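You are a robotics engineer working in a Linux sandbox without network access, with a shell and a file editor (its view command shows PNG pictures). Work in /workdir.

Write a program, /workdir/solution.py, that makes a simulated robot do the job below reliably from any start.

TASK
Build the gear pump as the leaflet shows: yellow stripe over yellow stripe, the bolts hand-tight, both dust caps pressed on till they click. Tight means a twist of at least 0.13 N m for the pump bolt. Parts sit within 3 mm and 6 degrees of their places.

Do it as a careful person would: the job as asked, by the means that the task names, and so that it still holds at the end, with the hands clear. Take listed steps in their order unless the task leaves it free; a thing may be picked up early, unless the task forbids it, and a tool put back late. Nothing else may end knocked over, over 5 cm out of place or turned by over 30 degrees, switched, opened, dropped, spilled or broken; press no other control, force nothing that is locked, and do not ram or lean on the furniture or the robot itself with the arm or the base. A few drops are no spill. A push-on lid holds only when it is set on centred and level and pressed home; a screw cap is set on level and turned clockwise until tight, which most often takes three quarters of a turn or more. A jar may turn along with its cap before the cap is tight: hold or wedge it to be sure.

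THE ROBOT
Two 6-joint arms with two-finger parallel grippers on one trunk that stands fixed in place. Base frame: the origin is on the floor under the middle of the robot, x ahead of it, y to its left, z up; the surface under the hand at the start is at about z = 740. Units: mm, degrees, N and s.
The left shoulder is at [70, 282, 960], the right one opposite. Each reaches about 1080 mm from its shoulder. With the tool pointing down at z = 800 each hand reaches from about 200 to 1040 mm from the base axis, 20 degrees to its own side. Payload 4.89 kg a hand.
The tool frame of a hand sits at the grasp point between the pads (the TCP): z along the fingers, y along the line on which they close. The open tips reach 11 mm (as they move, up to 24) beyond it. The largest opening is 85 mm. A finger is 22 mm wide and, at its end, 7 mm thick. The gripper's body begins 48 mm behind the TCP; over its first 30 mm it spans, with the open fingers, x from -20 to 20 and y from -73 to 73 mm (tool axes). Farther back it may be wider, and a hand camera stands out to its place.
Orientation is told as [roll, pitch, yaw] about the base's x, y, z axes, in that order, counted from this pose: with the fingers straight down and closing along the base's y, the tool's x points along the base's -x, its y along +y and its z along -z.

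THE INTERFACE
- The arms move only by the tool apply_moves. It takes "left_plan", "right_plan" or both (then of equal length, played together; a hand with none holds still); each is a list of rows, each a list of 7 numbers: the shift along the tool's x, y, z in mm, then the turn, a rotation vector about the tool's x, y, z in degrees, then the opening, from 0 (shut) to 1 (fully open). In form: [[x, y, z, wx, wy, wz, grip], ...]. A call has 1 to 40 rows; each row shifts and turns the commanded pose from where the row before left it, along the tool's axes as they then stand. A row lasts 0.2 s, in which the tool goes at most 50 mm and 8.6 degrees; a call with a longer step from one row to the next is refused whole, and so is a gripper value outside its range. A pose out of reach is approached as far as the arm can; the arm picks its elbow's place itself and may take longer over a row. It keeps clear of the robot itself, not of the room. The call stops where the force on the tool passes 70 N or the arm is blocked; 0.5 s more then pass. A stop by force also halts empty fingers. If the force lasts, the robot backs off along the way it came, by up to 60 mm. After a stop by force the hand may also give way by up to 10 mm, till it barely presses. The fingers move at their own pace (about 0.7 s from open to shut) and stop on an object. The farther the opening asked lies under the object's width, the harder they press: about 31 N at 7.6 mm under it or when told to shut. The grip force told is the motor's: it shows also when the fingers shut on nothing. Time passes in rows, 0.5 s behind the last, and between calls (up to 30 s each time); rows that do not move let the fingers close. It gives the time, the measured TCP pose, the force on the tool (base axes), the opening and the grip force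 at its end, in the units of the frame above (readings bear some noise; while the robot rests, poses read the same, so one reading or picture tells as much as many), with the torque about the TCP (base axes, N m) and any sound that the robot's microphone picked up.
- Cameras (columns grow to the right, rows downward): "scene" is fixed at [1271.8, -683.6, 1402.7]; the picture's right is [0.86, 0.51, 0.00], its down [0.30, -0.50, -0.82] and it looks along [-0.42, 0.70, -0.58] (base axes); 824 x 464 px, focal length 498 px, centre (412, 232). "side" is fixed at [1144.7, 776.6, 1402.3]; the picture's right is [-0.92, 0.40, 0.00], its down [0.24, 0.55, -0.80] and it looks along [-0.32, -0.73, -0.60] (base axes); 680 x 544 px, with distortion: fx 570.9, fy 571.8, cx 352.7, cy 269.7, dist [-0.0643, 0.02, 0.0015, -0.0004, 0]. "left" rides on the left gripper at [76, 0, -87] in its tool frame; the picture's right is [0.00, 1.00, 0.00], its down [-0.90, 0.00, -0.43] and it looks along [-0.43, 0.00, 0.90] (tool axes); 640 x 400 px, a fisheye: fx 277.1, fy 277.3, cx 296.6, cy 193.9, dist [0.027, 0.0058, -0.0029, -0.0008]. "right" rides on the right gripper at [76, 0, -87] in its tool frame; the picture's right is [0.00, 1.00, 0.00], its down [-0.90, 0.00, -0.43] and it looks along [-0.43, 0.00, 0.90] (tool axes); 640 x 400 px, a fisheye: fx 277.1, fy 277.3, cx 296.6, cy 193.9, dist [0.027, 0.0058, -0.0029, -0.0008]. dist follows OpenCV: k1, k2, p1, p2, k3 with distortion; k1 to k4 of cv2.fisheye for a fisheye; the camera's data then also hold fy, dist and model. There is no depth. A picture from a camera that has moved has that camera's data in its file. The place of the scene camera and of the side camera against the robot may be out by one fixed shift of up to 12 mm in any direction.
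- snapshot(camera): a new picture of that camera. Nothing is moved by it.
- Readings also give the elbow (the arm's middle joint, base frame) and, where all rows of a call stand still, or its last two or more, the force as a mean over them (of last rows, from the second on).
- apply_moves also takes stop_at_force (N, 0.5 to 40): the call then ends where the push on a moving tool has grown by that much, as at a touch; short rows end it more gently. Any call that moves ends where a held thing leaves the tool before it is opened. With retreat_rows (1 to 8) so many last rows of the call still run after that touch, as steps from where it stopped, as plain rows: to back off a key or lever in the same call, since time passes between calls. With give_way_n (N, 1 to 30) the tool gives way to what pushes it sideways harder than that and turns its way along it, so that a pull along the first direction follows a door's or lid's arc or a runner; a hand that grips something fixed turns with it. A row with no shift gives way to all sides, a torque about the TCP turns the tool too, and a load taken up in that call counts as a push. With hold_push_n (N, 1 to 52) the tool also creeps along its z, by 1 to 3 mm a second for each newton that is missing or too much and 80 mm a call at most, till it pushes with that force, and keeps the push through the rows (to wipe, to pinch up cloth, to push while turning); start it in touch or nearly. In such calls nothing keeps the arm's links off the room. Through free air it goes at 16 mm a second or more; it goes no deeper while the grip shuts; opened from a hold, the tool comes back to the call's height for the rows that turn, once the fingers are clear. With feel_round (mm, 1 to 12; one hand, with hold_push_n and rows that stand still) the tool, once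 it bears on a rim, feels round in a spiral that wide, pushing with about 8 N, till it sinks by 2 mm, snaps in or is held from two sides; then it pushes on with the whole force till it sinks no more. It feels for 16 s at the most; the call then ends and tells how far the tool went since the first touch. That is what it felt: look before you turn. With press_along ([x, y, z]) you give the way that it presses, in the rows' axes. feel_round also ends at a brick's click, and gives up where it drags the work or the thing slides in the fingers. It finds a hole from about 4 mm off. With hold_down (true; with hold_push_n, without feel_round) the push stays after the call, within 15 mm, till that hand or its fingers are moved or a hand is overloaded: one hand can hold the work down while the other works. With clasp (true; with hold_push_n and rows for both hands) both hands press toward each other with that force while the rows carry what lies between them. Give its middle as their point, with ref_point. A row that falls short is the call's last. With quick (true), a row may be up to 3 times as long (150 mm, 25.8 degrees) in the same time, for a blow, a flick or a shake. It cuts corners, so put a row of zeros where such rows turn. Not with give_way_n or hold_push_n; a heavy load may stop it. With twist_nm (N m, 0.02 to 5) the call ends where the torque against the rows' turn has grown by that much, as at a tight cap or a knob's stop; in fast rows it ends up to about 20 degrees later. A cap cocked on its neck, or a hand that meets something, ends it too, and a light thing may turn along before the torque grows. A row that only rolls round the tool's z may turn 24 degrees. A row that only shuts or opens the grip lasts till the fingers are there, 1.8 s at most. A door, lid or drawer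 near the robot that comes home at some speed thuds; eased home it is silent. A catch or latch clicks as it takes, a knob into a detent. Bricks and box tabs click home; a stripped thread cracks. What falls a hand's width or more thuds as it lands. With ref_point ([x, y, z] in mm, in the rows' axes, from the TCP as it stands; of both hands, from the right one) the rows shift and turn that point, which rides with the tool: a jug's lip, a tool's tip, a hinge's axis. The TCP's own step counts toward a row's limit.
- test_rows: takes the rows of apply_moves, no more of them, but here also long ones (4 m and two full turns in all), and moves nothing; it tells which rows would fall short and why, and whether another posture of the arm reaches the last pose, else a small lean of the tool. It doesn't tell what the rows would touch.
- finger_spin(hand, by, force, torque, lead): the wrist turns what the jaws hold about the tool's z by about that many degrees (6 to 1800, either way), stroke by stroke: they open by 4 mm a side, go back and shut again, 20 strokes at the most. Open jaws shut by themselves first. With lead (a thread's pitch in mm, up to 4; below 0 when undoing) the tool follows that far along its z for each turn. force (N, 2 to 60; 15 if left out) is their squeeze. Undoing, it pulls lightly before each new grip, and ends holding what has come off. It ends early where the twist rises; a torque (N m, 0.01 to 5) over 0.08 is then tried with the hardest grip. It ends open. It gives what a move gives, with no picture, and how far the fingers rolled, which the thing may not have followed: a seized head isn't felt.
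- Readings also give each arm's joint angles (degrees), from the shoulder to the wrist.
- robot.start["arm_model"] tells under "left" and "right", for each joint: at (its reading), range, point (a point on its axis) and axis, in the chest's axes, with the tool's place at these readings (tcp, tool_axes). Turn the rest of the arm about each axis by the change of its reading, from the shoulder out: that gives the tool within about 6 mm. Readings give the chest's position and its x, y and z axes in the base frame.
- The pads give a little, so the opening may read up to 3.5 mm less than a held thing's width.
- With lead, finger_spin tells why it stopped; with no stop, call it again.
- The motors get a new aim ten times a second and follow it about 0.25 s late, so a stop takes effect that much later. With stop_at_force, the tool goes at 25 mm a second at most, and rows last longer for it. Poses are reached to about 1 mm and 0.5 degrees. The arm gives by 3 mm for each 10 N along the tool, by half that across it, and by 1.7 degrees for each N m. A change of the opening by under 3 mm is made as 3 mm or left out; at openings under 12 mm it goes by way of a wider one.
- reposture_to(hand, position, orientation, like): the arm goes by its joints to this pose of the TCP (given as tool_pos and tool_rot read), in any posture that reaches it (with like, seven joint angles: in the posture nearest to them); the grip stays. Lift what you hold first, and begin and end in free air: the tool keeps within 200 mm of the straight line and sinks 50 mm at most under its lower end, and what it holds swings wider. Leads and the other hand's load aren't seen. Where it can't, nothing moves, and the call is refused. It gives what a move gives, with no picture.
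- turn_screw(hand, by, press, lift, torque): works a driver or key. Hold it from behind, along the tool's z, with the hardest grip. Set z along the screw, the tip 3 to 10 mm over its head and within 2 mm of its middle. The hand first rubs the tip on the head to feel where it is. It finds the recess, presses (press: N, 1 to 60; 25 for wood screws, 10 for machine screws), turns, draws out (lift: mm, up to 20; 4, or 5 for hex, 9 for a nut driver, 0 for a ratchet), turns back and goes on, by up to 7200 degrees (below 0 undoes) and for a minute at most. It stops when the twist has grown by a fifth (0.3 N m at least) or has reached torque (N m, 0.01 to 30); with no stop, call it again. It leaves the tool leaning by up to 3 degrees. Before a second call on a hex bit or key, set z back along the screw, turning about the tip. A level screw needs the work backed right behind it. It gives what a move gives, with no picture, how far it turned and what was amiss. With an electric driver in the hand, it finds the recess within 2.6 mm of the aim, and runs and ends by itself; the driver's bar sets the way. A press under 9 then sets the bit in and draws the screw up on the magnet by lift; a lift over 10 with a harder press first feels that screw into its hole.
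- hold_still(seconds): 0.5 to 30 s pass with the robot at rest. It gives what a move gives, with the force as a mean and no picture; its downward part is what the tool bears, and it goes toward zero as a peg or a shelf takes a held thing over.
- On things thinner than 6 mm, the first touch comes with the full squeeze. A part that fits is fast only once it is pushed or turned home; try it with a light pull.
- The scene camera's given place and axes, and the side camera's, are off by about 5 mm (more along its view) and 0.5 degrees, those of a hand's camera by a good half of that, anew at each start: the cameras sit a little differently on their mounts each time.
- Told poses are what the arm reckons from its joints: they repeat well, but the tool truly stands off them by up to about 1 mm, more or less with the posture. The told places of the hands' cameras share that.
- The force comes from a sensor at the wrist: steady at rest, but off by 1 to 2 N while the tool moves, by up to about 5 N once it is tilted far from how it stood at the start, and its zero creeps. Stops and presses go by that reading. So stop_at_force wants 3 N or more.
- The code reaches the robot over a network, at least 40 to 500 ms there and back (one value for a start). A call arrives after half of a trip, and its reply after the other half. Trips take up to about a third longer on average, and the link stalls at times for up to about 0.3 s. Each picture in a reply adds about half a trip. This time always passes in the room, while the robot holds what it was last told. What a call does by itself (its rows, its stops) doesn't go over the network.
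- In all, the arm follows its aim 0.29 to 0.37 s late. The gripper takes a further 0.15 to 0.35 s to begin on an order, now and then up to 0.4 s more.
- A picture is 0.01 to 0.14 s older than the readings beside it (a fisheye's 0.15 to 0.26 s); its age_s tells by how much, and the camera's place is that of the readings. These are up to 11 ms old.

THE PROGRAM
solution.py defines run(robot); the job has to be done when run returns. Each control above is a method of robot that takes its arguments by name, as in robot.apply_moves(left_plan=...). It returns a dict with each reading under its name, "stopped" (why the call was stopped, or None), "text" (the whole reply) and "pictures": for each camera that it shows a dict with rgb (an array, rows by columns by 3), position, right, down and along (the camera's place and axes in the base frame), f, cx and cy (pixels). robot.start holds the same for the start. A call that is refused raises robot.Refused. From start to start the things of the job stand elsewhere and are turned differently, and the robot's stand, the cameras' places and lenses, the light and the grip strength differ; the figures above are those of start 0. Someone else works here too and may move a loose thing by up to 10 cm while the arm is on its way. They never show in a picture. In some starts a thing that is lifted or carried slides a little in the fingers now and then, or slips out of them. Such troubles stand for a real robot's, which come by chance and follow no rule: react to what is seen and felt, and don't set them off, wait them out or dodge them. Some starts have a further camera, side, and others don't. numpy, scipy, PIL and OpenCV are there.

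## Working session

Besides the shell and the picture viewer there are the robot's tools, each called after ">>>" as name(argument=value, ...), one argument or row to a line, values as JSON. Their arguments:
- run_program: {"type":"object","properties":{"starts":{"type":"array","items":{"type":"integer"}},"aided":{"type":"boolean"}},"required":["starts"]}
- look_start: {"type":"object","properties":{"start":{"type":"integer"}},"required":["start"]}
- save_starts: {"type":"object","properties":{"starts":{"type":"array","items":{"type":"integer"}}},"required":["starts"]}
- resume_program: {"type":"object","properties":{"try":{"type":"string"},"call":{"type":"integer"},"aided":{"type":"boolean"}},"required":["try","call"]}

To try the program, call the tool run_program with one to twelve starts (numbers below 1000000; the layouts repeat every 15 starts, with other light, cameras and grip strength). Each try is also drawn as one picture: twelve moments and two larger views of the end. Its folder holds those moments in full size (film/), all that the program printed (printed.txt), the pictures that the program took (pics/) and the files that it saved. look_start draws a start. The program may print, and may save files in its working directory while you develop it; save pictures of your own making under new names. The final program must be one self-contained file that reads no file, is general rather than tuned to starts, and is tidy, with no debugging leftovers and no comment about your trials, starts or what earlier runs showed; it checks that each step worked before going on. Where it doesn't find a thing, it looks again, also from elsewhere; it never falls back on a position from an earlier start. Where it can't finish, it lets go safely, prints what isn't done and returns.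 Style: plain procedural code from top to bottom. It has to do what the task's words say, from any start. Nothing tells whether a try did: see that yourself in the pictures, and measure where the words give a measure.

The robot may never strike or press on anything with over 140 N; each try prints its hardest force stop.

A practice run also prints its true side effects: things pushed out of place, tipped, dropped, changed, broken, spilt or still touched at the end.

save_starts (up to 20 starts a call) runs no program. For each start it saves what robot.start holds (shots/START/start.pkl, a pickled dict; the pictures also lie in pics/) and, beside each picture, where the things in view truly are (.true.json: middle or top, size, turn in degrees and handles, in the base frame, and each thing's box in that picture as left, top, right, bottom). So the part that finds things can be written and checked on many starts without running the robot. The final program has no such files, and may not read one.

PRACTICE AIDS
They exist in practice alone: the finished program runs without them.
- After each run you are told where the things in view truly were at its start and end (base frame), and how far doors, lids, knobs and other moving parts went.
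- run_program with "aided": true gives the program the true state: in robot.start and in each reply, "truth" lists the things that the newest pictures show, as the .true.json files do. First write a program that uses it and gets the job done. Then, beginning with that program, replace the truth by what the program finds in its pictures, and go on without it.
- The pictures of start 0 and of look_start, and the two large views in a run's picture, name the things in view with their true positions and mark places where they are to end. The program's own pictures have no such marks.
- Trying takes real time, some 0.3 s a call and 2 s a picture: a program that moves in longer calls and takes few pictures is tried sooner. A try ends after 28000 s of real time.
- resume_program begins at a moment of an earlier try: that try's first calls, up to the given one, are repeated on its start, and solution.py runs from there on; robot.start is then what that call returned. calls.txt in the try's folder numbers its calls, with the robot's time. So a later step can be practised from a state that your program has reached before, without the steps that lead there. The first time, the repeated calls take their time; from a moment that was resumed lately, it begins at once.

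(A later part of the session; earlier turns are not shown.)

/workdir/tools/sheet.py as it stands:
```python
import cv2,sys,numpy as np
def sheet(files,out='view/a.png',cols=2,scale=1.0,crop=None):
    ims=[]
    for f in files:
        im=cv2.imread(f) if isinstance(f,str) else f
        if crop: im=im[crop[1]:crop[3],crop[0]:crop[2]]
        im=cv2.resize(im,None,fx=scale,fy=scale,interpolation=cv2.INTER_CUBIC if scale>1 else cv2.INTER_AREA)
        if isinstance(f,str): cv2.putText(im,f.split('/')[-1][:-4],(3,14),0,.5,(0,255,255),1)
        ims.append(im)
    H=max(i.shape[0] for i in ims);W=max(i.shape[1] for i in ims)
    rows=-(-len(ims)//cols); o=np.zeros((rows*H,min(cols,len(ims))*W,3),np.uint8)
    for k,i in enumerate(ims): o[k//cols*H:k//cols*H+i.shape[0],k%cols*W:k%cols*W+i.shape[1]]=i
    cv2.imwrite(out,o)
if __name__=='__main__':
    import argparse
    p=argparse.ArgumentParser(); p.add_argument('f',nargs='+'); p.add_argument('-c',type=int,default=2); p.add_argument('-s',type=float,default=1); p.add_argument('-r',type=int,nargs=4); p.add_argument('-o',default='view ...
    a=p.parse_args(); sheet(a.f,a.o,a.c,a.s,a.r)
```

```bash
cd /workdir && cat src/15_arm.py src/20_motion.py
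```

```text
# ---------------------------------------------------------------- the arms

UPPER_ARM, FOREARM, WRIST_ASIDE, WRIST_AHEAD, HAND_LENGTH = 425.0, 392.0, 134.0, 100.0, 242.0
CAMERA_PLACE = np.array([76.0, 0.0, -87.0])
# The first joint is kept from swinging outward, since the room beside the robot is not mapped.
JOINT_RANGES = np.array([(-26, 120), (-60, 108), (9, 160), (-20, 250), (18, 162), (-172, 172)], float)


def shoulder_of(hand):
    return np.array([60.0, 420.0 * SIDE[hand], 960.0])


def joints_for(hand, poses):
    """The six joint angles for each tool pose; not finite where the arm cannot take it."""
    side, x, z = SIDE[hand], poses[..., :3, 0], poses[..., :3, 2]
    hub = poses[..., :3, 3] - HAND_LENGTH * z - shoulder_of(hand)
    with np.errstate(invalid="ignore"):
        heading = np.arctan2(hub[..., 1], hub[..., 0]) + side * np.arcsin(WRIST_ASIDE / length(hub[..., :2]))
        ahead = np.stack([np.cos(heading), np.sin(heading), 0 * heading], -1)
        left = np.cross(UP, ahead)
        link = unit(np.cross(z, left))
        wrist = hub - WRIST_AHEAD * link
        out, up = (wrist * ahead).sum(-1), wrist[..., 2]
        elbow = np.arccos((out ** 2 + up ** 2 - UPPER_ARM ** 2 - FOREARM ** 2) / (2 * UPPER_ARM * FOREARM))
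        lift = np.arctan2(out, up) - np.arctan2(FOREARM * np.sin(elbow), UPPER_ARM + FOREARM * np.cos(elbow))
        pitch = lift + elbow + np.arctan2(link[..., 2], (link * ahead).sum(-1))
        swing = np.pi / 2 + side * np.arctan2((z * left).sum(-1), (z * np.cross(left, link)).sum(-1))
        roll = side * np.arctan2((np.cross(link, x) * z).sum(-1), -(link * x).sum(-1))
        joints = np.degrees(np.stack([-side * heading, lift, elbow, pitch, swing, roll], -1))
    return joints


def links_of(hand, joints):
    """The tool poses for these joint angles, and balls (x, y, z, radius) that enclose the arm."""
    side, angles = SIDE[hand], np.radians(joints)[..., None]
    heading, lift, elbow, pitch, swing, roll = np.moveaxis(angles, -2, 0)
    ahead = np.concatenate([np.cos(heading), -side * np.sin(heading), 0 * heading], -1)
    left = np.cross(UP, ahead)
    inward = -side * left
    rising = ahead * np.sin(lift) + UP * np.cos(lift)
    bend = shoulder_of(hand) + UPPER_ARM * rising
    onward = ahead * np.sin(lift + elbow) + UP * np.cos(lift + elbow)
    wrist = bend + FOREARM * onward
    link = ahead * np.cos(lift + elbow - pitch) - UP * np.sin(lift + elbow - pitch)
    hub = wrist + WRIST_ASIDE * inward + WRIST_AHEAD * link
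    z = np.cross(left, link) * np.sin(swing) + inward * np.cos(swing)
    x = side * np.cross(z, link) * np.sin(roll) - link * np.cos(roll)
    poses = np.zeros(z.shape[:-1] + (4, 4))
    poses[..., :3, :], poses[..., 3, 3] = np.stack([x, np.cross(z, x), z, hub + HAND_LENGTH * z], -1), 1
    upper, fore = bend + 138 * inward, bend + 7 * inward
    tubes = [(upper - UPPER_ARM * rising, upper - 140 * rising, 54, 8), (upper - 110 * rising, upper + 19 * inward, 79, 5), (upper, upper, 79, 1),
             (fore, fore + 70 * onward, 57, 3), (fore + 100 * onward, fore + 310 * onward, 39, 9),
             (fore + 330 * onward, fore + 402 * onward, 63, 4), (wrist, wrist + 120 * inward, 44, 5),
             (hub - 115 * link, hub + 10 * link, 44, 5), (hub - 20 * z, hub + 100 * z, 44, 5)]
    balls = [np.concatenate([a + (b - a) * share, radius + 0 * heading], -1)
             for a, b, radius, count in tubes for share in np.linspace(0, 1, count)]
    return poses, np.stack(balls, -2)


def tip_reach(width):
    """How far the fingertips stand beyond the TCP at this opening."""
    return float(np.interp(width, (0, 10, 21, 34, 47, 59, 72, 85), (24, 24.4, 24.1, 23.1, 21.6, 19.4, 15.9, 10.7)))


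def finger_balls(width):
    """The finger on the +y side as balls in the tool's frame: the pad, and the links behind it."""
    y, z = width / 2, tip_reach(width)
    crank = np.interp(width, (0, 58, 85), (56, 62, 62)), np.interp(width, (0, 85), (-64, -88))
    pad = [(x, y + out, z - back, 0) for x in np.linspace(-11, 11, 5)
           for out, back in ((0, 0), (7, 0), (0, 9), (14, 7), (0, 18), (15, 18), (0, 28), (17, 28), (0, 37))]
    links = [ball for x in (-1, 1) for ball in (
        (7 * x, y + 17, z - 40, 6.5), (9 * x, y + 25.5, z - 51, 7), (14 * x, y + 7.5, z - 44.5, 6),
        (9 * x, (y + 25.5 + crank[0]) / 2, (z - 51 + crank[1]) / 2, 8), (9 * x, *crank, 9))]
    return np.array(pad, float), np.array(links)


def hand_balls(width):
    finger = np.vstack(finger_balls(width))
    body = [(x, y, -60, 12) for x in (-8, 8) for y in (-25, 0, 25)]
    body += [(0, 0, -105, 42), (-41, 0, -100, 26), (48, 0, -108, 20), (72, 0, -96, 24), (90, 0, -96, 24)]
    return np.vstack([finger, finger * (1, -1, 1, 1), body])


def within_ranges(joints):
    return ((joints > JOINT_RANGES[:, 0]) & (joints < JOINT_RANGES[:, 1])).all(-1)


def room_at(hand, joints, balls, things):
    """The least distance of the arm and these tool balls to the bench and to each thing, for each row of joint angles."""
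    poses, arm = links_of(hand, joints)
    centres = np.concatenate([arm[..., :3], balls[:, :3] @ poses[:, :3, :3].swapaxes(1, 2) + poses[:, None, :3, 3]], 1)
    radii = np.concatenate([arm[0, :, 3], balls[:, 3]])
    low, high = centres - radii[:, None], centres + radii[:, None]
    room = np.full((1 + len(things), len(joints)), 40.0)
    room[0] = low[..., 2].min(1) - BENCH
    for row, thing in zip(room[1:], things):
        corners = carry(thing["pose"], thing["corners"])
        near = low[..., 2] < corners[:, 2].max() + 40
        near[near] = ((low[near] < corners.max(0) + 40) & (high[near] > corners.min(0) - 40)).all(1)
        which, ball = np.nonzero(near)
        np.minimum.at(row, which, distance_to([thing], centres[near], 110.0) - radii[ball])
    return room


def strain(hand, poses, width, things):
    """How awkward each tool pose is, by its nearness to things and to the joints' ends; infinite where it cannot be."""
    joints = joints_for(hand, poses)
    cost, able = np.full(len(poses), np.inf), within_ranges(joints)
    if able.any():
        joints = joints[able]
        room = room_at(hand, joints, hand_balls(width), things)
        nearness = (6 / (np.maximum(room[1:], 0) + 1) ** 1.3 * (room[1:] < 25)).sum(0)
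        awkward = nearness + (14 / joints[:, 2]) ** 2 + 0.3 * (joints[:, 5] / 172) ** 4
        cost[able] = np.where(room.min(0) > 0.4, awkward, np.inf)
    return cost


def chain(stops):
    """Joint angles in small steps through these stops."""
    pace = np.array([0.7, 0.7, 1.0, 2.0, 2.0, 4.0])
    legs = [np.linspace(a, b, 2 + int((abs(b - a) / pace).sum()))[1:] for a, b in zip(stops, stops[1:])]
    return np.vstack([stops[0]] + legs)


def high_detours(first, last):
    """Joint angles by which the arm may pass over things, the plainest way first."""
    lift, fold = np.array([0, -1, 0, -1, 0, 0]), np.array([0, -0.8, 1, 0.2, 0, 0])
    lifts = sorted(itertools.product((0, 3, 6, 10, 15, 22), repeat=2), key=sum)
    detours = [[first + a * lift, last + b * lift] for a, b in lifts]
    chance = np.random.default_rng(0)
    for _ in range(120):
        a, b, c = chance.uniform(0, (12, 12, 30))
        halfway = first + chance.uniform() * (last - first) + c * lift + chance.normal(0, 20) * fold
        halfway += chance.normal(0, (12, 0, 0, 10, 10, 30))
        detours.append([first + a * lift + chance.uniform(0, 12) * fold, halfway, last + b * lift + chance.uniform(0, 12) * fold])
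    return detours


def low_detours(hand, first, last, balls, things):
    """Joint angles by which the hand keeps close over the bench, so that its load cannot fall far; the lowest way first."""
    ends = links_of(hand, np.array([first, last]))[0]
    share = np.linspace(0, 1, 8 + int(sum(gap(*ends)) / 20))[:, None]
    line = links_of(hand, first + share * (last - first))[0]
    own = (line[:, 2, :3] @ balls[:, :3].T + line[:, 2, 3:] - balls[:, 3]).min(1) - BENCH
    aside, heights, detours = unit(np.cross(UP, (ends[1] - ends[0])[:3, 3])), np.arange(12, 200, 12.0), []
    for bulge in (0, 40, -40, 80, -80, 140, -140):
        way = shifted(line, bulge * np.sin(np.pi * share) * aside - own[:, None] * UP)
        joints = joints_for(hand, np.array([raised(way, height) for height in heights]))
        free = within_ranges(joints)
        free[free] = room_at(hand, joints[free], balls, things).min(0) > 11 if free.any() else []
        floor = np.where(free.any(0), heights[free.argmax(0)], own)
        floor[[0, -1]] = own[[0, -1]]
        floor = (ndimage.maximum_filter1d(floor, 3) - 30 * (len(share) - 1) * abs(share - share.T)).max(1)
        way = shifted(way, floor[:, None] * UP)
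        detours.append((length(np.diff(way[:, :3, 3], axis=0)) @ floor[1:], joints_for(hand, way[1:-1])))
    return [detour for _, detour in sorted(detours, key=lambda pair: pair[0]) if np.isfinite(detour).all()]


def find_route(hand, start, goal, balls, things, loaded):
    """Tool poses from start to goal that keep clear of everything, or None."""
    first, last = ends = joints_for(hand, np.array([start, goal]))
    if not np.isfinite(ends).all():
        return None
    end_room = room_at(hand, ends, balls, things).min(0)
    choices = [(7, detour) for detour in low_detours(hand, first, last, balls, things)] if loaded else []
    for wanted, detour in choices + list(itertools.product((22, 8), high_detours(first, last))):
        joints = chain([first, *detour, last])
        if ((joints < np.minimum(JOINT_RANGES[:, 0], ends.min(0))) | (joints > np.maximum(JOINT_RANGES[:, 1], ends.max(0)))).any():
            continue
        poses = links_of(hand, joints)[0]
        gone = np.r_[0, np.cumsum(length(np.diff(poses[:, :3, 3], axis=0)))]
        need = np.minimum(*(room - 1.5 + 0.25 * np.maximum(way - 50, 0) for room, way in zip(end_room, (gone, gone[-1] - gone))))
        if (room_at(hand, joints, balls, things).min(0) > np.minimum(need, wanted)).all():
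            return poses
    return None


# ---------------------------------------------------------------- talking to the robot

def note(reply):
    world["reply"] = reply
    world["sounds"] += str(reply.get("heard", ""))
    return reply


def tool_pose(hand):
    reply = world["reply"]
    pose = frame(reply[hand + "_tool_pos"])
    pose[:3, :3] = Rotation.from_euler("xyz", reply[hand + "_tool_rot"], degrees=True).as_matrix()
    return pose @ DOWN


def opening(hand):
    return world["reply"][hand + "_width"]


def play(hand, poses, **options):
    """Runs the commanded pose through these poses. Gives False where the robot stopped early."""
    for first in range(0, len(poses), 40):
        way = np.array([world["aim"][hand], *poses[first:first + 40]])
        steps = inverse(way[:-1]) @ way[1:]
        rows = np.c_[steps[:, :3, 3], turn_of(steps), np.full(len(steps), min(world["grip"][hand] / 85, 1))]
        reply = note(world["robot"].apply_moves(**{hand + "_plan": rows.tolist()}, **options))
        world["aim"][hand], reached = way[-1], tool_pose(hand)
        if reply["stopped"] or "hold_push_n" in options:
            line = unit(way[-1, :3, 3] - way[0, :3, 3])
            on_line = shifted(way[-1], line * ((reached - way[-1])[:3, 3] @ line))
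            distance, angle = gap(on_line, reached)
            world["aim"][hand] = on_line if "stop_at_force" in options and distance < 1.5 and angle < 2 else reached
        if "blocked" in str(reply["stopped"]):
            raise Trouble("the arm was blocked")
        if reply["stopped"]:
            return False
    return True


def take_up_drift(hand):
    """In free air: draws the reckoned commanded pose toward the measured one."""
    aim, reached = world["aim"][hand], tool_pose(hand)
    distance, angle = gap(aim, reached)
    share = 1.0 if distance > 1.5 or angle > 1.2 else 0.4
    world["aim"][hand] = shifted(aim @ frame(turn=share * turn_of(inverse(aim) @ reached)), share * (reached - aim)[:3, 3])


def glide(hand, pose, step=15.0):
    """A straight move through free air."""
    if not play(hand, between(world["aim"][hand], pose, step)):
        raise Trouble("the arm was stopped on its way")
    take_up_drift(hand)


def feel(hand, pose, push, step=3.0):
    """A straight move that ends at a touch. Gives the distance that is left."""
    start = world["aim"][hand]
    play(hand, between(start, pose, step), stop_at_force=push)
    return (pose - tool_pose(hand))[:3, 3] @ unit((pose - start)[:3, 3])


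def press(hand, poses, push, **options):
    """Runs through these poses while pushing straight down."""
    play(hand, poses, hold_push_n=push, press_along=(-world["aim"][hand][2, :3]).tolist(), **options)


def set_grip(hand, width):
    world["grip"][hand] = width
    play(hand, [world["aim"][hand]])


def obstacles(hand, *spared):
    """What this hand has to keep clear of, the other arm's resting place included."""
    idle_arm = make_thing("arm", flat(400, -530 * SIDE[hand], 1060), [slab(None, 700, 300, 0, 450)])
    return others(world["held"] and world["held"]["thing"], *spared) + [idle_arm]


def carried_balls(hand):
    """Balls that enclose the hand and what it holds."""
    held = world["held"]
    if not held:
        return np.vstack([hand_balls(opening(hand)), hand_balls(world["grip"][hand])])
    skin = carry(held["pose"], skin_of(held["thing"]["kind"]))
    return np.vstack([hand_balls(opening(hand)), np.c_[skin, np.zeros(len(skin))]])


def parking_pose(hand):
    return flat(600, 520 * SIDE[hand], 1090) @ DOWN


def route_to(hand, goal):
    """A free way to a pose, if need be by way of the hand's parking place."""
    start, balls, things = world["aim"][hand], carried_balls(hand), obstacles(hand)
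    for stops in ([start, goal], [start, parking_pose(hand), goal]):
        legs = [find_route(hand, a, b, balls, things, bool(world["held"])) for a, b in zip(stops, stops[1:])]
        if all(leg is not None for leg in legs):
            return np.concatenate(legs)
    raise Trouble("no free way for the arm")


def travel(hand, goal):
    """Takes the hand to a pose round everything, slowly at both ends. The other arm makes room first."""
    if world["busy"] not in (None, hand):
        park(world["busy"])
    world["busy"] = hand
    route = route_to(hand, goal)
    distance, angle = gap(route[:-1], route[1:])
    gone = np.cumsum(distance)
    pace, turn_pace = (18, 6) if world["held"] else (36, 7.5)
    rows = np.cumsum(np.maximum(distance / np.minimum(pace, 8 + 0.35 * np.minimum(gone, gone[-1] - gone)), angle / turn_pace))
    chosen = [route[0]] + [route[1:][rows <= row][-1] for row in np.arange(1, rows[-1]) if rows[0] <= row] + [goal]
    if not play(hand, [pose for a, b in zip(chosen, chosen[1:]) for pose in between(a, b, 48, 8.4)]):
        raise Trouble("the arm was stopped on its way")
    take_up_drift(hand)
    distance, angle = gap(world["aim"][hand], goal)
    if distance > 15 or angle > 8:
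        raise Trouble("the arm fell short")
    if distance > 1.5 or angle > 1.2:
        glide(hand, goal)


def park(hand):
    travel(hand, parking_pose(hand))
    world["busy"] = None


def easiest(hand, poses, width, extra=0.0):
    """The tool pose that is least awkward and near at hand, with its cost."""
    with np.errstate(invalid="ignore"):
        far = np.nan_to_num(abs(joints_for(hand, poses) - joints_for(hand, world["aim"][hand])).max(1))
    cost = strain(hand, poses, width, obstacles(hand)) + far / 400 + extra
    return poses[np.argmin(cost)], cost.min()


def look(hand):
    note(world["robot"].hold_still(seconds=0.5))
    picture = world["robot"].snapshot(camera=hand)["pictures"][hand]
    return make_view(hand, picture, tool_pose(hand), opening(hand))


def slant_of(poses, point):
    """The tangent of the angle from the vertical under which the hand's camera sees a point given in the tool's frame."""
    ray = poses[..., :3, :3] @ (np.array(point) - CAMERA_PLACE)
    return length(ray[..., :2]) / np.maximum(-ray[..., 2], 1)


def viewpoint(hand, point, distance, views):
    """A tool pose for a steep look at a point, from farther off if need be and unlike these views, with its cost."""
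    settings = np.array(list(itertools.product(range(0, 360, 15), (-55, -45, -35, -25, -12, 0, 15, 30), (0, 50, 110))))
    poses = np.array([shifted(pointing(yaw, tilt), point) @ frame((0, 0, -distance - more)) for yaw, tilt, more in settings])
    rays = unit(poses[:, :3, :3] @ CAMERA_PLACE + poses[:, :3, 3] - point)
    alike = sum(3 * np.maximum(1 - length(rays - unit(eye_of(view) - point)) / 0.7, 0) for view in views)
    return easiest(hand, poses, 85, slant_of(poses, (0, 0, distance)) ** 2 + alike + settings[:, 2] / 20)


def looks_at(point, distance, count, hands=SIDE):
    """Views of a point from unlike sides, each by whichever of these hands has the better one."""
    views = []
    for _ in range(count):
        pose, cost, hand = min(((*viewpoint(hand, point, distance, views), hand) for hand in hands),
                               key=lambda choice: choice[1] + 1.5 * (choice[2] != world["busy"]))
        if not np.isfinite(cost):
            raise Trouble("no place to look from")
        travel(hand, pose)
        if world["grip"][hand] < 85:
            set_grip(hand, 85)
        views.append(look(hand))
    return views
```

```bash
cd /workdir && cat src/30_camera.py src/35_finding.py; cat tools/devhooks.py; cat build.py
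```

```text
# ---------------------------------------------------------------- pictures

def make_view(hand, picture, tool, width):
    """A picture of a hand's camera, with the fingers masked and its colours taken relative to the bench mat."""
    told = np.eye(4)
    told[:3] = np.array([picture[key] for key in ("right", "down", "along", "position")], float).T
    rgb = cv2.GaussianBlur(picture["rgb"].astype(np.float32), (0, 0), 0.6)
    view = {"hand": hand, "told": told, "dist": [float(k) for k in picture["dist"]],
            "focal": np.array([picture["f"], picture["fy"]]), "centre": np.array([picture["cx"], picture["cy"]])}
    rows, columns = np.indices(rgb.shape[:2])
    free = (np.hypot(columns - picture["cx"], rows - picture["cy"]) < 1.1 * picture["f"]).astype(np.uint8)
    pad, links = finger_balls(width)
    links = (links[:, None, :3] + (links[:, None, 3:] + 3) * np.vstack([np.eye(3), -np.eye(3)])).reshape(-1, 3)
    palm = np.array([(x, y, z) for x in (-22, 22) for y in (0, 40) for z in (-48, -90)])
    knuckle = np.vstack([pad[pad[:, 1] > width / 2, :3], links[links[:, 1] > width / 2 + 8]])
    for mirror, points in itertools.product(((1, 1, 1), (1, -1, 1)), (pad[:, :3], knuckle, np.vstack([links, palm[palm[:, 1] > 0]]), palm)):
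        cv2.fillConvexPoly(free, cv2.convexHull(project(view, carry(tool, points * mirror)).round().astype(np.int32)), 0)
    view["free"] = cv2.erode(free, np.ones((3, 3), np.uint8), borderValue=0)
    logs = np.log(rgb + 6)
    red, blue = logs[..., 0] - logs[..., 1], logs[..., 2] - logs[..., 1]
    green = (free > 0) & (red < -0.08) & (blue > red - 0.15) & (blue < 0.12)
    view["rgb"] = rgb / np.median(rgb[green] if green.sum() > 500 else rgb[free > 0], axis=0)
    return view


def camera_pose(view):
    return view["told"] @ view.get("mount", world["mount"][view["hand"]])


def eye_of(view):
    return camera_pose(view)[:3, 3]


def project(view, points):
    pose = camera_pose(view).astype(points.dtype)
    local = (points - pose[:3, 3]) @ pose[:3, :3]
    radius = np.hypot(local[..., 0], local[..., 1]) + 1e-9
    angle = np.arctan2(radius, local[..., 2])
    a2, k = np.minimum(angle, 1.5) ** 2, view["dist"]
    bent = angle * (1 + a2 * (k[0] + a2 * (k[1] + a2 * (k[2] + a2 * k[3]))))
    return view["centre"] + view["focal"] * local[..., :2] * (bent / radius)[..., None]


def sample(image, pixels):
    """The picture's values at an array of pixel places."""
    places = pixels.astype(np.float32).reshape(-1, pixels.shape[-2], 2)
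    values = cv2.remap(image, places[..., 0], places[..., 1], cv2.INTER_LINEAR)
    return values.reshape(pixels.shape[:-1] + image.shape[2:])


def likeness(rgb, colour):
    """From 0 to 1, how like a colour of the kit these values are."""
    logs = np.log(rgb + 0.03)
    red, blue, bright = COLOURS[colour]
    tint = (logs[..., 0] - logs[..., 1] - red) ** 2 + (logs[..., 2] - logs[..., 1] - blue) ** 2
    shade = (logs[..., 0] + logs[..., 1] + logs[..., 2]) / 3 - bright
    vivid = (red ** 2 + blue ** 2) ** 0.5
    return np.exp(-0.5 * (tint / (0.06 + 0.2 * vivid) ** 2 + (shade / (0.4 + 0.5 * vivid)) ** 2))


# ---------------------------------------------------------------- fitting outlines

def in_sight(points, eye, screens):
    """Whether nothing of these things stands between each point and the eye."""
    rays = points[:, None] + unit(eye - points)[:, None] * np.r_[1.5, 3:60:2.0, 60:120:6.0][:, None]
    return distance_to(screens, rays, 5.0).min(1) > -0.3


def outline_of(thing, pose, eye, screens):
    """The thing's edges that show from the eye, in its own frame: points and their tangents."""
    local = carry(inverse(pose), eye)
    points, tangents = [], []
    for piece in thing["pieces"]:
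        if not piece["edged"]:
            continue
        rim, outward = rim_of(piece, np.clip(piece["half"][:2].max() / 3, 2, 5) if piece["half"].max() < 100 else 15)
        facing = (unit(local - rim) * outward).sum(1) > 0.15
        for end in (1, -1):
            edge = rim + end * piece["half"][2] * UP
            face_shows = end * (local[2] - edge[0, 2]) > 0
            shows = facing | face_shows
            shows &= (distance_to([dict(thing, pose=np.eye(4))], edge + 0.4 * (outward + end * UP)) > 0.2) | (piece["half"][2] < 1)
            points.append((edge - piece["chamfer"] * (outward if face_shows else end * UP))[shows])
            tangents.append(np.cross(UP, outward)[shows])
        if piece["corner"] == piece["half"][0]:
            way = (local - piece["middle"]) * (1, 1, 0)
            sine, spacing = min(piece["corner"] / length(way), 1.0), 2.5 * length(local - piece["middle"]) / length(way)
            along = np.arange(spacing / 2 - piece["half"][2], piece["half"][2] - spacing / 3, spacing)[:, None] * UP
            for side in (1, -1):
                graze = sine * unit(way) + side * np.sqrt(1 - sine ** 2) * np.cross(UP, unit(way))
                points.append(piece["middle"] + piece["corner"] * graze + along)
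                tangents.append(np.tile(UP, (len(along), 1)))
    body = thing["pieces"][0]
    face = body["middle"][2] + np.sign(local[2] - body["middle"][2]) * body["half"][2]
    for x, y, radius in [] if thing["kind"] in CAPS and face > 0 else HOLES.get(thing["kind"], []):
        ways = ring(1, int(np.clip(3 * radius, 16, 36)))
        edge = (x, y, face) + radius * ways
        shows = np.all([np.hypot(edge[:, 0] - a, edge[:, 1] - b) > r - 0.1 for a, b, r in HOLES[thing["kind"]]], 0)
        points.append(edge[shows])
        tangents.append(np.cross(UP, ways)[shows])
    points, tangents = np.vstack(points), np.vstack(tangents)
    shows = in_sight(carry(pose, points), eye, [dict(thing, pose=pose)] + screens)
    return points[shows], tangents[shows]


def find_edges(view, pose, outline, span):
    """For each outline point the nearest strong edge across it: place, normal, weight, and whether it is in view."""
    points = carry(pose, outline[0])
    pixels = project(view, points)
    normal = unit(project(view, points + 0.1 * outline[1] @ pose[:3, :3].T) - pixels)[:, ::-1] * (1, -1)
    offsets = np.arange(-span - 1, span + 1.01, 0.5)
    probes = pixels[:, None] + offsets[None, :, None] * normal[:, None]
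    slope = sample(view["rgb"], probes - 0.6 * normal[:, None]) - sample(view["rgb"], probes + 0.6 * normal[:, None])
    fall = length(slope) + 3 * slope.std(2)
    peak = (fall[:, 1:-1] >= fall[:, :-2]) & (fall[:, 1:-1] >= fall[:, 2:])
    best = 1 + np.argmax(peak * np.sqrt(fall[:, 1:-1]) * np.exp(-0.5 * (offsets[1:-1] / span) ** 2), 1)
    each = np.arange(len(best))
    before, top, after = fall[each, best - 1], fall[each, best], fall[each, best + 1]
    offset = offsets[best] + 0.25 * np.clip((before - after) / np.minimum(before - 2 * top + after, -1e-6), -1, 1)
    seen = sample(view["free"], np.stack([pixels, pixels + offset[:, None] * normal], 1)).min(1) > 0
    weight = seen * peak[each, best - 1] * np.clip((top - 0.04) / 0.15, 0, 1)
    return pixels + offset[:, None] * normal, normal, weight, seen


def fit_edges(thing, scene, spread, spans, screens=()):
    """Fits the numbers that scene(numbers) turns into pairs of a view and the thing's pose.

    Gives the numbers and the share of the visible outline that lies on an edge."""
    spread = np.array(spread, float)
    x = np.zeros(len(spread))
    for span in spans:
        pairs = scene(x * spread)
        outlines = [outline_of(thing, pose, eye_of(view), list(screens)) for view, pose in pairs]
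        used = [i for i, outline in enumerate(outlines) if len(outline[0])]
        if not used:
            return x * spread, 0.0
        edges = {i: find_edges(*pairs[i], outlines[i], span) for i in used}
        weight, seen = (np.concatenate([edges[i][column] for i in used]) for column in (2, 3))

        def misses(numbers):
            moved = scene(numbers * spread)
            return np.concatenate([((project(moved[i][0], carry(moved[i][1], outlines[i][0])) - edges[i][0]) * edges[i][1]).sum(1)
                                   for i in used])

        miss = misses(x)
        slopes = np.stack([(misses(x + 0.01 * step) - miss) / 0.01 for step in np.eye(len(x))], 1)
        change = np.zeros(len(x))
        for _ in range(8):
            trust = weight / (1 + ((miss + slopes @ change) / (0.3 * span)) ** 2)
            change = -np.linalg.solve(slopes.T @ (trust[:, None] * slopes) + 2 * np.eye(len(x)), slopes.T @ (trust * miss) + 2 * x)
        x = x + change
    on_edge = (weight > 0.3) & (abs(miss + slopes @ change) < 1.2)
    return x * spread, on_edge.sum() / max(seen.sum(), 0.3 * len(seen), 12)


def fit_resting(thing, views, screens, spread=3.0, lift=0.01, spans=(5, 3, 2, 1.5)):
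    """The pose of a thing at rest that suits these views best, and how well it does. Lift frees its height and lean."""

    def pose_for(numbers):
        return shifted(turned(thing["pose"], numbers[3:], middle_of(thing)), numbers[:3])

    numbers, share = fit_edges(thing, lambda numbers: [(view, pose_for(numbers)) for view in views],
                               (spread, spread, lift, lift, lift, spread), spans, screens)
    return pose_for(numbers), share


# ---------------------------------------------------------------- finding things

def make_chart(views, low, high, cell):
    """A grid over the bench on which the views are laid, height by height."""
    xs, ys = (np.arange(a, b, cell, dtype=np.float32) for a, b in zip(low, high))
    return {"views": [dict(view, free=view["free"].copy()) for view in views], "cell": cell, "layers": {},
            "places": np.stack(np.meshgrid(xs, ys, indexing="ij"), -1)}


def blank_out(chart, things):
    """Takes known things out of the chart's views, so that they are not mistaken for others."""
    chart["layers"].clear()
    for thing in things:
        for piece in thing["pieces"]:
            rim = rim_of(piece, 12)[0]
            points = carry(thing["pose"], np.vstack([rim + end * piece["half"][2] * UP for end in (1, -1)]))
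            for view in chart["views"] if piece["colour"] != "orange" else []:
                ahead = unit(points - eye_of(view)) @ camera_pose(view)[:3, 2] > 0.2
                if ahead.sum() > 2:
                    hull = cv2.convexHull(project(view, points[ahead]).round().astype(np.int32))
                    cv2.fillConvexPoly(view["free"], hull, 0)
                    cv2.polylines(view["free"], [hull], True, 0, 3)


def laid_views(chart, z):
    """For each view its colours at the chart's places at this height, and how much they count."""
    points = np.dstack([chart["places"], np.full(chart["places"].shape[:2], z, np.float32)])
    for view in chart["views"]:
        pixels, ray = project(view, points), eye_of(view).astype(np.float32) - points
        reach = length(ray)
        yield sample(view["rgb"], pixels), sample(view["free"], pixels) * np.maximum(ray[..., 2] / reach, 0) ** 3 * (300 / reach) ** 2


def layer(chart, colour, z):
    """How much of a colour the views show at each place at this height."""
    if (colour, z) not in chart["layers"] and colour == "no mat":
        chart["layers"][colour, z] = 1 - np.max([(weight > 0) * likeness(rgb, "mat") for rgb, weight in laid_views(chart, z)], 0)
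    if (colour, z) not in chart["layers"]:
        total, weights = 0, 0.02
        for rgb, weight in laid_views(chart, z):
            total, weights = total + weight * likeness(rgb, colour), weights + weight
        chart["layers"][colour, z] = total / weights
    return chart["layers"][colour, z]


@functools.cache
def marks_of(kind, way, cell, bore_weight=0.0):
    """A thing from above: for each colour, places (x, y, z, weight) that have it and, weighted below 0, that do not."""
    rest = resting(kind, way)
    thing = make_thing(kind, rest)
    corners = carry(rest, thing["corners"])
    low, high = corners.min(0) - (5 * cell + 8, 5 * cell + 8, 0), corners.max(0) + (5 * cell + 8, 5 * cell + 8, 0)
    grid = np.stack(np.meshgrid(*(np.arange(a + cell / 4, b, cell / 2) for a, b in zip(low[:2], high[:2])), indexing="ij"), -1)
    top, owner = np.full(grid.shape[:2], -1.0), np.full(grid.shape[:2], -1)
    for z in np.arange(0.1, high[2] + 1, max(1.0, cell / 2)):
        local = carry(inverse(rest), np.dstack([grid, np.full(grid.shape[:2], z)]))
        for index, piece in enumerate(thing["pieces"]):
            inside = piece_distance(piece, local) < cell / 8
            if index == 0 and way == ("upside down" if kind in CAPS else "upright"):
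                for x, y, radius in HOLES.get(kind, []):
                    inside &= np.hypot(local[..., 0] - x, local[..., 1] - y) > radius
            top[inside], owner[inside] = z, index
    marks = {}
    for colour in {piece["colour"] for piece in thing["pieces"]} - {None}:
        own = np.isin(owner, [i for i, piece in enumerate(thing["pieces"]) if piece["colour"] == colour])
        if own.sum() < 12:
            continue
        away, nearest = ndimage.distance_transform_edt(~own, cell / 2, return_indices=True)
        round_about = (away > 1 + cell / 2) & (away < 6 + 2 * cell) & ((owner < 0) | (colour in ("yellow", "slate")))
        bore = round_about & ndimage.binary_fill_holes(own)
        weight = own / own.sum() - round_about / round_about.sum() - bore_weight * bore / max(bore.sum(), 1)
        marks[colour] = np.dstack([grid, top[tuple(nearest)], weight])[weight != 0]
    return marks


def evidence(thing, views, screens):
    """How well the views show a resting part's colours where they belong, and not round about."""
    placing, scores = thing["pose"] @ inverse(resting(thing["kind"], thing["way"])), []
    for colour, rows in marks_of(thing["kind"], thing["way"], *((3.0, 0) if thing["kind"] in PLATES else (1.5, 0.5))).items():
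        points, total, seen = carry(placing, rows[:, :3]), 0, 0
        for view in views:
            pixels = project(view, points)
            shows = sample(view["free"], pixels)
            shows[rows[:, 3] > 0] &= in_sight(points[rows[:, 3] > 0] + UP, eye_of(view), screens)
            total, seen = total + shows * likeness(sample(view["rgb"], pixels), colour), seen + shows.astype(int)
        body, about = np.maximum(rows[:, 3], 0), np.maximum(-rows[:, 3], 0)
        if body @ (seen > 0) > 0.25:
            scores.append(body @ total / (body @ seen) - about.sum() * (about @ total) / (about @ seen + 1e-6))
    return np.exp(np.mean(np.log(np.maximum(scores, 0.01)))) if scores else 0.0


def matches(chart, kind, way, floor):
    """Poses at which the chart shows this thing resting on this floor, with their scores, the best first."""
    rest, cell = resting(kind, way), chart["cell"]
    marks = marks_of(kind, way, cell)
    upright_rod = PIECES[kind][0]["corner"] == PIECES[kind][0]["half"][0] and way != "lying"
    one_way = kind in ("cover", "bolt", "drive gear")
    yaws = [0] if upright_rod else np.arange(0, 360 if one_way else 180, 9 if kind in COUNTS else 3)
    scores, rung = [], 4 * cell
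    for yaw in yaws:
        score = 1.0
        for colour, rows in marks.items():
            cells = np.round(carry(flat(0, 0, 0, yaw), rows[:, :3])[:, :2] / cell).astype(int)
            levels = rung * np.round((floor + rows[:, 2] - 2) / rung) + 2
            reach, total = abs(cells).max(), 0
            for z in np.unique(levels):
                kernel = np.zeros((2 * reach + 1, 2 * reach + 1), np.float32)
                np.add.at(kernel, tuple((cells[levels == z] + reach).T), rows[levels == z, 3])
                total = total + cv2.filter2D(layer(chart, colour, z), -1, kernel, borderType=cv2.BORDER_CONSTANT)
            score = score * np.maximum(total, 0.01) ** (1 / len(marks))
        scores.append(score)
    best, which = np.max(scores, 0), np.argmax(scores, 0)
    peaks = np.argwhere((best == ndimage.maximum_filter(best, int(14 / cell) | 1)) & (best > 0.1))
    found = [(float(best[i, j]), flat(*chart["places"][i, j], floor, yaws[which[i, j]]) @ rest) for i, j in peaks]
    return sorted(found, key=lambda match: -match[0])[:60]


# ---- development hooks
import os, sys, json, pickle, time, traceback
np.set_printoptions(precision=2, suppress=True, linewidth=200)
DEV = {"calls": 0, "last_move": 0, "log": None, "truth": [], "n": 0, "troubles": [], "pics": 0}
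NAMES = {'bronze bushing': 'bushing', 'dowel pin': 'dowel', 'gear housing': 'housing', 'pump cover': 'cover', 'blue dust cap': 'blue cap', 'red dust cap': 'red cap', 'pump bolt': 'bolt'}


def log(*a):
    if DEV["log"] is None:
        DEV["log"] = open("log.txt", "a")
    print("%4d %6.0f" % (DEV["calls"], world["reply"].get("t", 0)), *a, file=DEV["log"], flush=True)


class Watch:
    def __init__(self, robot):
        self.robot, self.start, self.Refused = robot, robot.start, robot.Refused

    def __getattr__(self, name):
        def call(**k):
            DEV["calls"] += 1
            r = getattr(self.robot, name)(**k)
            if name == "apply_moves":
                DEV["last_move"] = DEV["calls"]
            if name == "snapshot":
                DEV["pics"] += 1
            if r.get("truth"):
                DEV["truth"] = r["truth"]
            if r.get("heard") or (r.get("stopped") and not k.get("stop_at_force")) or (r.get("stopped") and "push" not in r["stopped"] and "force" not in r["stopped"]):
                log("   !!", name, "stopped:", r.get("stopped"), "heard:", r.get("heard"), r.get((world["busy"] or "left") + "_tool_pos") if "left the" in str(r.get("stopped")) else "")
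            odd = {key: v for key, v in r.items() if "reach" in key or "short" in key or "leant" in key}
            if odd:
                log("   !!", odd)
            return r
        return call


def watch(robot):
    return Watch(robot)


def true_near(thing):
    T = DEV["truth"]
    T = T.get("things", []) if isinstance(T, dict) else T
    T = [t for t in T if isinstance(t, dict) and NAMES.get(t.get("name"), t.get("name")) == thing["kind"] and "centre" in t]
    return "true " + str(min((np.array(t["centre"]) for t in T), key=lambda c: length(c - middle_of(thing)))) if T else ""


def log_true(thing, tool, pose):
    T = DEV["truth"]
    T = T.get("things", []) if isinstance(T, dict) else T
    T = [t for t in T if NAMES.get(t.get("name"), t.get("name")) == thing["kind"]]
    mid = carry(tool @ pose, thing["middle"])
    if T:
        t = min(T, key=lambda t: length(np.array(t["centre"]) - mid))
        off = np.array(t["centre"]) - mid
        log("   true in hand: world", off, "tool", off @ tool[:3, :3], "tilt", t["tilt"], "SLID" if 1.9 < length(off) < 40 else "")


def log_trouble():
    tb = traceback.extract_tb(sys.exc_info()[2])
    text = str(sys.exc_info()[1]) + " @ " + ">".join(f.name for f in tb[1:]) + ("" if sys.exc_info()[0] is Trouble else " CRASH " + traceback.format_exc())
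    DEV["troubles"].append((len(STEPS) - len(world["steps"]), text))
    log("  TROUBLE", text)


def log_map():
    for t in world["things"]:
        log("  map", t["kind"], middle_of(t), "%.0f" % yaw_of(t["pose"]), "%.2f" % t.get("score", 0))


def keep_view(view, thing, pose, name):
    points = outline_of(thing, pose, eye_of(view), [])[0]
    if not len(points):
        return
    uv = project(view, carry(pose, points))
    c, h = (uv.min(0) + uv.max(0)) / 2, (uv.max(0) - uv.min(0)).max() / 2 + 12
    s = 200 / h
    M = np.array([[s, 0, -(c[0] - h) * s], [0, s, -(c[1] - h) * s]])
    im = cv2.warpAffine(np.ascontiguousarray(np.clip(view["rgb"] * (105, 125, 110), 0, 255).astype(np.uint8)[:, :, ::-1]), M, (400, 400), flags=cv2.INTER_CUBIC)
    for q in uv @ M[:, :2].T + M[:, 2]:
        cv2.circle(im, (int(round(q[0])), int(round(q[1]))), 1, (255, 0, 255), -1)
    cv2.imwrite("v%04d_%s_%s.jpg" % (DEV["calls"], name, thing["kind"].replace(" ", "")), im)


def state():
    return {k: v for k, v in world.items() if k not in ("robot", "reply")}


def checkpoint(n):
    if DEV["last_move"] != DEV["calls"]:
        play(world["busy"] or "left", [world["aim"][world["busy"] or "left"]])
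    pickle.dump((state(), DEV["calls"]), open("w%02d.pkl" % n if n >= 0 else "wmap.pkl", "wb"))
    log("STEP", n, world["steps"][0][0], "cpu %.0f" % time.process_time())
    if n == DEV.get("stop"):
        raise Trouble("dev stop")


def resumed():
    if os.path.exists("/workdir/dev.json"):
        DEV.update(json.load(open("/workdir/dev.json")))
    if world["reply"].get("t", 0) < 1:
        return False
    for path in DEV["resume"].split():
        saved, DEV["calls"] = pickle.load(open(path, "rb"))
        if all(gap(saved["aim"][h], tool_pose(h))[0] < 2.5 for h in SIDE):
            break
    log("resumed", path)
    DEV["skip early"] = "wmap" not in path
    DEV["last_move"] = DEV["calls"]
    world.update(saved)
    upgrade()
    return True


def upgrade():
    world.setdefault("surveys", 1)
    for t in world["things"]:
        if t["kind"] == "base":
            t["pieces"] = PIECES["base"]
        if "floor" in t and "on" not in t:
            t.update(make_rest(t["way"], t["floor"], named("tall rack")[0] if t["floor"] > BENCH + 20 and not t["fitted"] else None))
    if not named("rail"):
        world["things"] += [make_thing("rail", flat(x, 0, BENCH), [slab(None, 70, 1800, 0, 88)]) for x in world["bench"][:, 0] + (-45, 45)]


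def summary():
    log("END", len(world["steps"]), "left; pics", DEV["pics"], "cpu %.0f" % time.process_time())


_look = look


def look(hand):
    view = _look(hand)
    DEV["n"] += 1
    pickle.dump({"hand": hand, "tool": tool_pose(hand), "width": opening(hand), "state": state(), "truth": DEV["truth"]}, open("s%04d.pkl" % DEV["calls"], "wb"))
    return view


_learn_the_bench, _fetch_early, _do_step, _check_the_map = learn_the_bench, fetch_early, do_step, check_the_map


def learn_the_bench():
    if not resumed():
        _learn_the_bench()
        log_map()
        checkpoint(-1)
    return True


def check_the_map():
    if not DEV.get("skip early"):
        _check_the_map()


def fetch_early():
    if not DEV.get("skip early"):
        _fetch_early()
    if DEV.get("only early"):
        world["steps"] = []


def do_step(step):
    global PATIENCE
    checkpoint(len(STEPS) - len(world["steps"]))
    if not DEV.get("inject"):
        return _do_step(step)
    PATIENCE, DEV["armed"] = 2, RNG.uniform() < DEV["inject"].get(step[0], DEV["inject"]["all"])
    try:
        _do_step(step)
    except Trouble:
        log("  GAVE UP")
        if step[0] in PLATES or "gear" in step[0]:
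            raise
        if loose(step[0]):
            lost = [t for t in loose(step[0]) if t.get("confirmed")]
            for t in lost[:1]:
                t["kind"] = "lost"


RNG = np.random.default_rng()
_play, _finish_part = play, finish_part


def play(hand, poses, **options):
    if DEV.get("armed") and world["held"] and sys._getframe(1).f_code.co_name == "travel":
        DEV["armed"] = False
        k, grip = int(RNG.integers(len(poses))), world["grip"][hand]
        if k > 36:
            _play(hand, poses[:k - 30])
            poses, k = poses[k - 30:], 30
        way = np.array([world["aim"][hand], *poses[:k + 3]])
        steps = inverse(way[:-1]) @ way[1:]
        grips = np.where(np.arange(len(steps)) < k, grip, world["held"]["grip"]["width"] + 12)
        note(world["robot"].apply_moves(**{hand + "_plan": np.c_[steps[:, :3, 3], turn_of(steps), np.minimum(grips / 85, 1)].tolist()}))
        world["aim"][hand], world["grip"][hand] = tool_pose(hand), grips[-1]
        set_grip(hand, grips[-1] + 5)
        log("   INJECT", (tool_pose(hand) @ world["held"]["pose"])[:3, 3])
        set_grip(hand, grip)
        return False
    return _play(hand, poses, **options)


def finish_part(step):
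    if DEV.get("inject") and step[0] == "bolt":
        return True
    return _finish_part(step)
"""python build.py [final]: concatenates src into solution.py"""
import glob, sys
text = "".join(open(f).read() for f in sorted(glob.glob("/workdir/src/[0-9]*.py")))
if "final" in sys.argv:
    text = "".join(line for line in text.splitlines(True) if not line.rstrip().endswith("# DEV"))
else:
    text += open("/workdir/tools/devhooks.py").read()
compile(text, "solution.py", "exec")
open("/workdir/solution.py", "w").write(text)
print(len(text.splitlines()), "lines")
```

```bash
cd /workdir && echo '{}' > dev.json && cat tools/ed.py tools/dev.py tools/rec.py tools/t40.py tools/t30.py && ls -d */ | head -50; ls tries | tail -15
```

```text
def sub(f,a,b,n=1):
    f=f if '/' in f else '/workdir/src/'+f
    s=open(f).read(); assert s.count(a)>=1,(f,a); assert n==0 or s.count(a)==n,(f,a,s.count(a)); open(f,'w').write(s.replace(a,b))
import re
def swap(f,name,new):
    f='/workdir/src/'+f; s=open(f).read()
    m=re.search(r'^def '+name+r'\(.*?(?=^\n\n(?:def |@|#|[A-Z_]+ =)|\Z)',s,re.S|re.M); assert m,name
    open(f,'w').write(s[:m.start()]+new.lstrip('\n')+s[m.end():])
"""offline access to the program's parts"""
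import glob, json, os, sys, pickle, time
import numpy as np, cv2
np.set_printoptions(precision=2,suppress=True,linewidth=150)
sys.path.insert(0,'/workdir/tools')
from sheet import sheet
for f in sorted(glob.glob('/workdir/src/[0-9]*.py')): exec(compile(open(f).read(),f,'exec'))
world.update(mount={'left':np.eye(4),'right':np.eye(4)},things=[],held=None,busy=None,sounds='',pump={});world['ruled out']=[];world['failed']=[]
def log(*a): print(*a)
def keep_view(*a): pass
NOM=np.eye(4); NOM[:3]=np.array([[0,1,0],[-.9030,0,-.4297],[-.4297,0,.9030],[76.2,0,-86.9]]).T
def loadview(path,width=85):
    c=json.load(open(path.replace('.png','.json'))); c['rgb']=cv2.imread(path)[:,:,::-1].copy()
    T=np.eye(4); T[:3]=np.array([c[k] for k in ('right','down','along','position')]).T
    v=make_view('left' if 'left' in path else 'right',c,T@np.linalg.inv(NOM),width); v['raw']=c['rgb']; v['path']=path
    return v
def overlay(view,items,scale=5,size=None,px=200):
    uv=np.vstack([project(view,carry(p,o[:,:3])) for p,o in items]); c=(uv.min(0)+uv.max(0))/2
    h=size or int((uv.max(0)-uv.min(0)).max()/2+8); scale=scale if size else px/h
    M=np.array([[scale,0,-(c[0]-h)*scale],[0,scale,-(c[1]-h)*scale]])
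    im=cv2.warpAffine(np.ascontiguousarray(view['raw'][:,:,::-1]),M,(int(2*h*scale),int(2*h*scale)),flags=cv2.INTER_CUBIC)
    for q in uv@M[:,:2].T+M[:,2]: cv2.circle(im,(int(round(q[0])),int(round(q[1]))),1,(255,0,255),-1)
    return im
NAMES={'bronze bushing':'bushing','dowel pin':'dowel','gear housing':'housing','pump cover':'cover','blue dust cap':'blue cap','red dust cap':'red cap','pump bolt':'bolt'}
def truths(s):
    return [dict(t,name=NAMES.get(t['name'],t['name'])) for t in json.load(open(f'/workdir/shots/{s%15}/pics/000_scene.true.json'))['things']]
def upgrade():
    for t in world["things"]:
        if t["kind"] == "base":
            t["pieces"] = PIECES["base"]
        if "floor" in t and "on" not in t:
            t.update(make_rest(t["way"], t["floor"], named("tall rack")[0] if t["floor"] > BENCH + 20 and not t["fitted"] else None))
    if not named("rail"):
        world["things"] += [make_thing("rail", flat(x, 0, BENCH), [slab(None, 70, 1800, 0, 88)]) for x in world["bench"][:, 0] + (-45, 45)]


"""recorded looks of a run"""
import sys; sys.path.insert(0,'/workdir/tools')
from dev import *
import re
def looks(run):
    S=sorted(glob.glob(f'/workdir/runs/{run}/s[0-9]*.pkl'))
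    P=[f for f in sorted(glob.glob(f'/workdir/runs/{run}/pics/*_[lr]*.png'),key=lambda f:int(os.path.basename(f).split('_')[0])) if '/000_' not in f]
    assert len(S)==len(P),(len(S),len(P))
    return [(int(s[-8:-4]),s,p) for s,p in zip(S,P)]
def get(item):
    n,s,p=item; d=pickle.load(open(s,'rb')); world.update(d['state'])
    c=json.load(open(p.replace('.png','.json'))); c['rgb']=cv2.imread(p)[:,:,::-1].copy()
    v=make_view(d['hand'],c,d['tool'],d['width']); v['raw']=c['rgb']; v['tool']=d['tool']; v['n']=n
    v['truth']=[dict(t,name=NAMES.get(t['name'],t['name'])) for t in d['truth']]
    return v
def after(run,n,count):
    L=[x for x in looks(run) if x[0]>n][:count]
    return [get(x) for x in L[::-1]][::-1]
def crop(v,point,half=55,px=260):
    c=project(v,np.array([point],float))[0]; h=half*v['focal'][0]/length(eye_of(v)-point); s=px/2/h
    M=np.array([[s,0,-(c[0]-h)*s],[0,s,-(c[1]-h)*s]])
    return cv2.warpAffine(np.ascontiguousarray(v['raw'][:,:,::-1]),M,(px,px),flags=cv2.INTER_CUBIC),M
"""replays the recorded searches after drops with the present finder"""
import sys; sys.path.insert(0,'/workdir/tools')
from rec import *
import dev
dev.log=lambda *a:None
def events(run):
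    L=[l for l in open(f'/workdir/runs/{run}/log.txt') if 'guess' not in l]; kind=None; out=[]
    for l in L:
        m=re.search(r'plan (?:drag )?([a-z ]+) \[([^\]]*)\]',l)
        if m: kind=m.group(1)
        if 'TROUBLE' in l and ('stopped on its way' in l and ('fit>travel' in l or 'set_down>travel' in l) or 'left the fingers' in l): out.append((int(l.split()[0]),kind))
    return out
def tru(views,kind,p):
    T=[t for v in views for t in v['truth'] if t['name']==kind]
    return min(T,key=lambda t:length(np.array(t['centre'])-p)) if T else None
def aim_of(v,d): return carry(v['tool'],(0,0,d))
def desc(g,views):
    t=tru(views,g['kind'],middle_of(g)); e=middle_of(g)-t['centre'] if t else np.full(3,99.)
    tilt=np.degrees(np.arccos(np.clip(g['pose'][2,2],-1,1)))
    return '%s%s f%d m%.2f s%.2f e%s t%.0f/%s'%(g['way'][:3],'*' if g['fitted'] else '',g['floor']-740,g['merit'],g['share'],e.round(1) if length(e)<30 else 'FALSE',tilt,t and t['tilt'])
if __name__=='__main__':
  for run in sorted(os.path.basename(d) for a in sys.argv[1:] for d in glob.glob('/workdir/runs/'+a+'*')):
    for n,kind in events(run):
        if os.environ.get('K') and kind not in os.environ['K']: continue
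        vs=after(run,n,6); upgrade(); t0=time.time()
        if len(vs)<6: continue
        mid=aim_of(vs[0],200); G=likeliest(all_guesses(kind,vs[:3],mid,260)); places=[]
        for g in G:
            if len(places)<3 and all(length(middle_of(g)-middle_of(o))>30 for o in places): places.append(g)
        t1=time.time(); close=length(aim_of(vs[3],90)-aim_of(vs[4],90))<5
        near=[g for g in places if length((middle_of(g)-aim_of(vs[3],90))[:2])<70]; b=best_guess(near[0],vs[3:]) if close and near else None
        print(run[-2:],n,kind,'|',' | '.join(re.sub(r' s\S+ e\[.*?\] t\S+',' ok',re.sub(r' s\S+ eFALSE.*',' X',desc(g,vs))) for g in places),'=>',b and desc(b,vs),'%.0f+%.0fs'%(t1-t0,time.time()-t1),flush=True)
"""monte carlo of dropped parts: t30.py seed count [kinds]"""
from t10 import *
from why import why
seed,count=int(sys.argv[1]),int(sys.argv[2]); kinds=[k.replace('_',' ') for k in sys.argv[3:]]
runs=[31,33,39,44,36,38,32,40,43,35,30]
def sample(i):
    R=np.random.default_rng(i)
    while True:
        n=R.integers(17); step=STEPS[n]; k=step[0]
        if kinds and k not in kinds: continue
        run=R.choice(runs); world.update(pickle.load(open(f'runs/030_start{run}/w{n:02d}.pkl','rb'))[0]); world['failed']=[]; upgrade()
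        th=loose(k)[R.integers(len(loose(k)))]; a,b=middle_of(th),world['pump']['left'][:3,3]
        way='upright' if k in PLATES else 'lying' if k=='bolt' or R.uniform()<0.8 else R.choice(['upright','upside down']) if k in CAPS else 'upright'
        for _ in range(50):
            p=a+R.uniform(0,1.1)*(b-a)+R.normal(0,45,3)
            c=candidate(k,make_rest(way),flat(p[0],p[1],BENCH,R.uniform(0,360))@resting(k,way),1)
            if distance_to(others(th),carry(c['pose'],skin_of(k))).min()>-0.5:
                th.update(c); return run,n,th,step
if __name__=='__main__':
  bad=0
  for i in (range(seed,seed+count) if count else map(int,os.environ['I'].split())):
    run,n,th,step=sample(i); m=middle_of(th); d=carry(inverse(world['pump']['left']),m); ax=th['pose'][:3,2]@world['pump']['left'][:3,:3]; way=th['way']; t0=time.time()
    o=sim(th,step); fail='TROU' in o or 'NOROUTE' in o or o.rstrip(')s0123456789(').endswith('>') or o.count('/')>=5
    bad+=fail
    if fail or o.count('/')>3 or not count: print('FAIL' if fail else 'long',i,run,step[0],way,m.round(),'pump',d[:2].round(),ax[:2].round(1),o[:150],flush=True)
  print('failed',bad,'of',count)
data/
old/
pics/
runs/
shots/
src/
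src_027/
src_030/
src_031/
src_032/
start0/
tools/
view/ls: cannot access 'tries': No such file or directory
```

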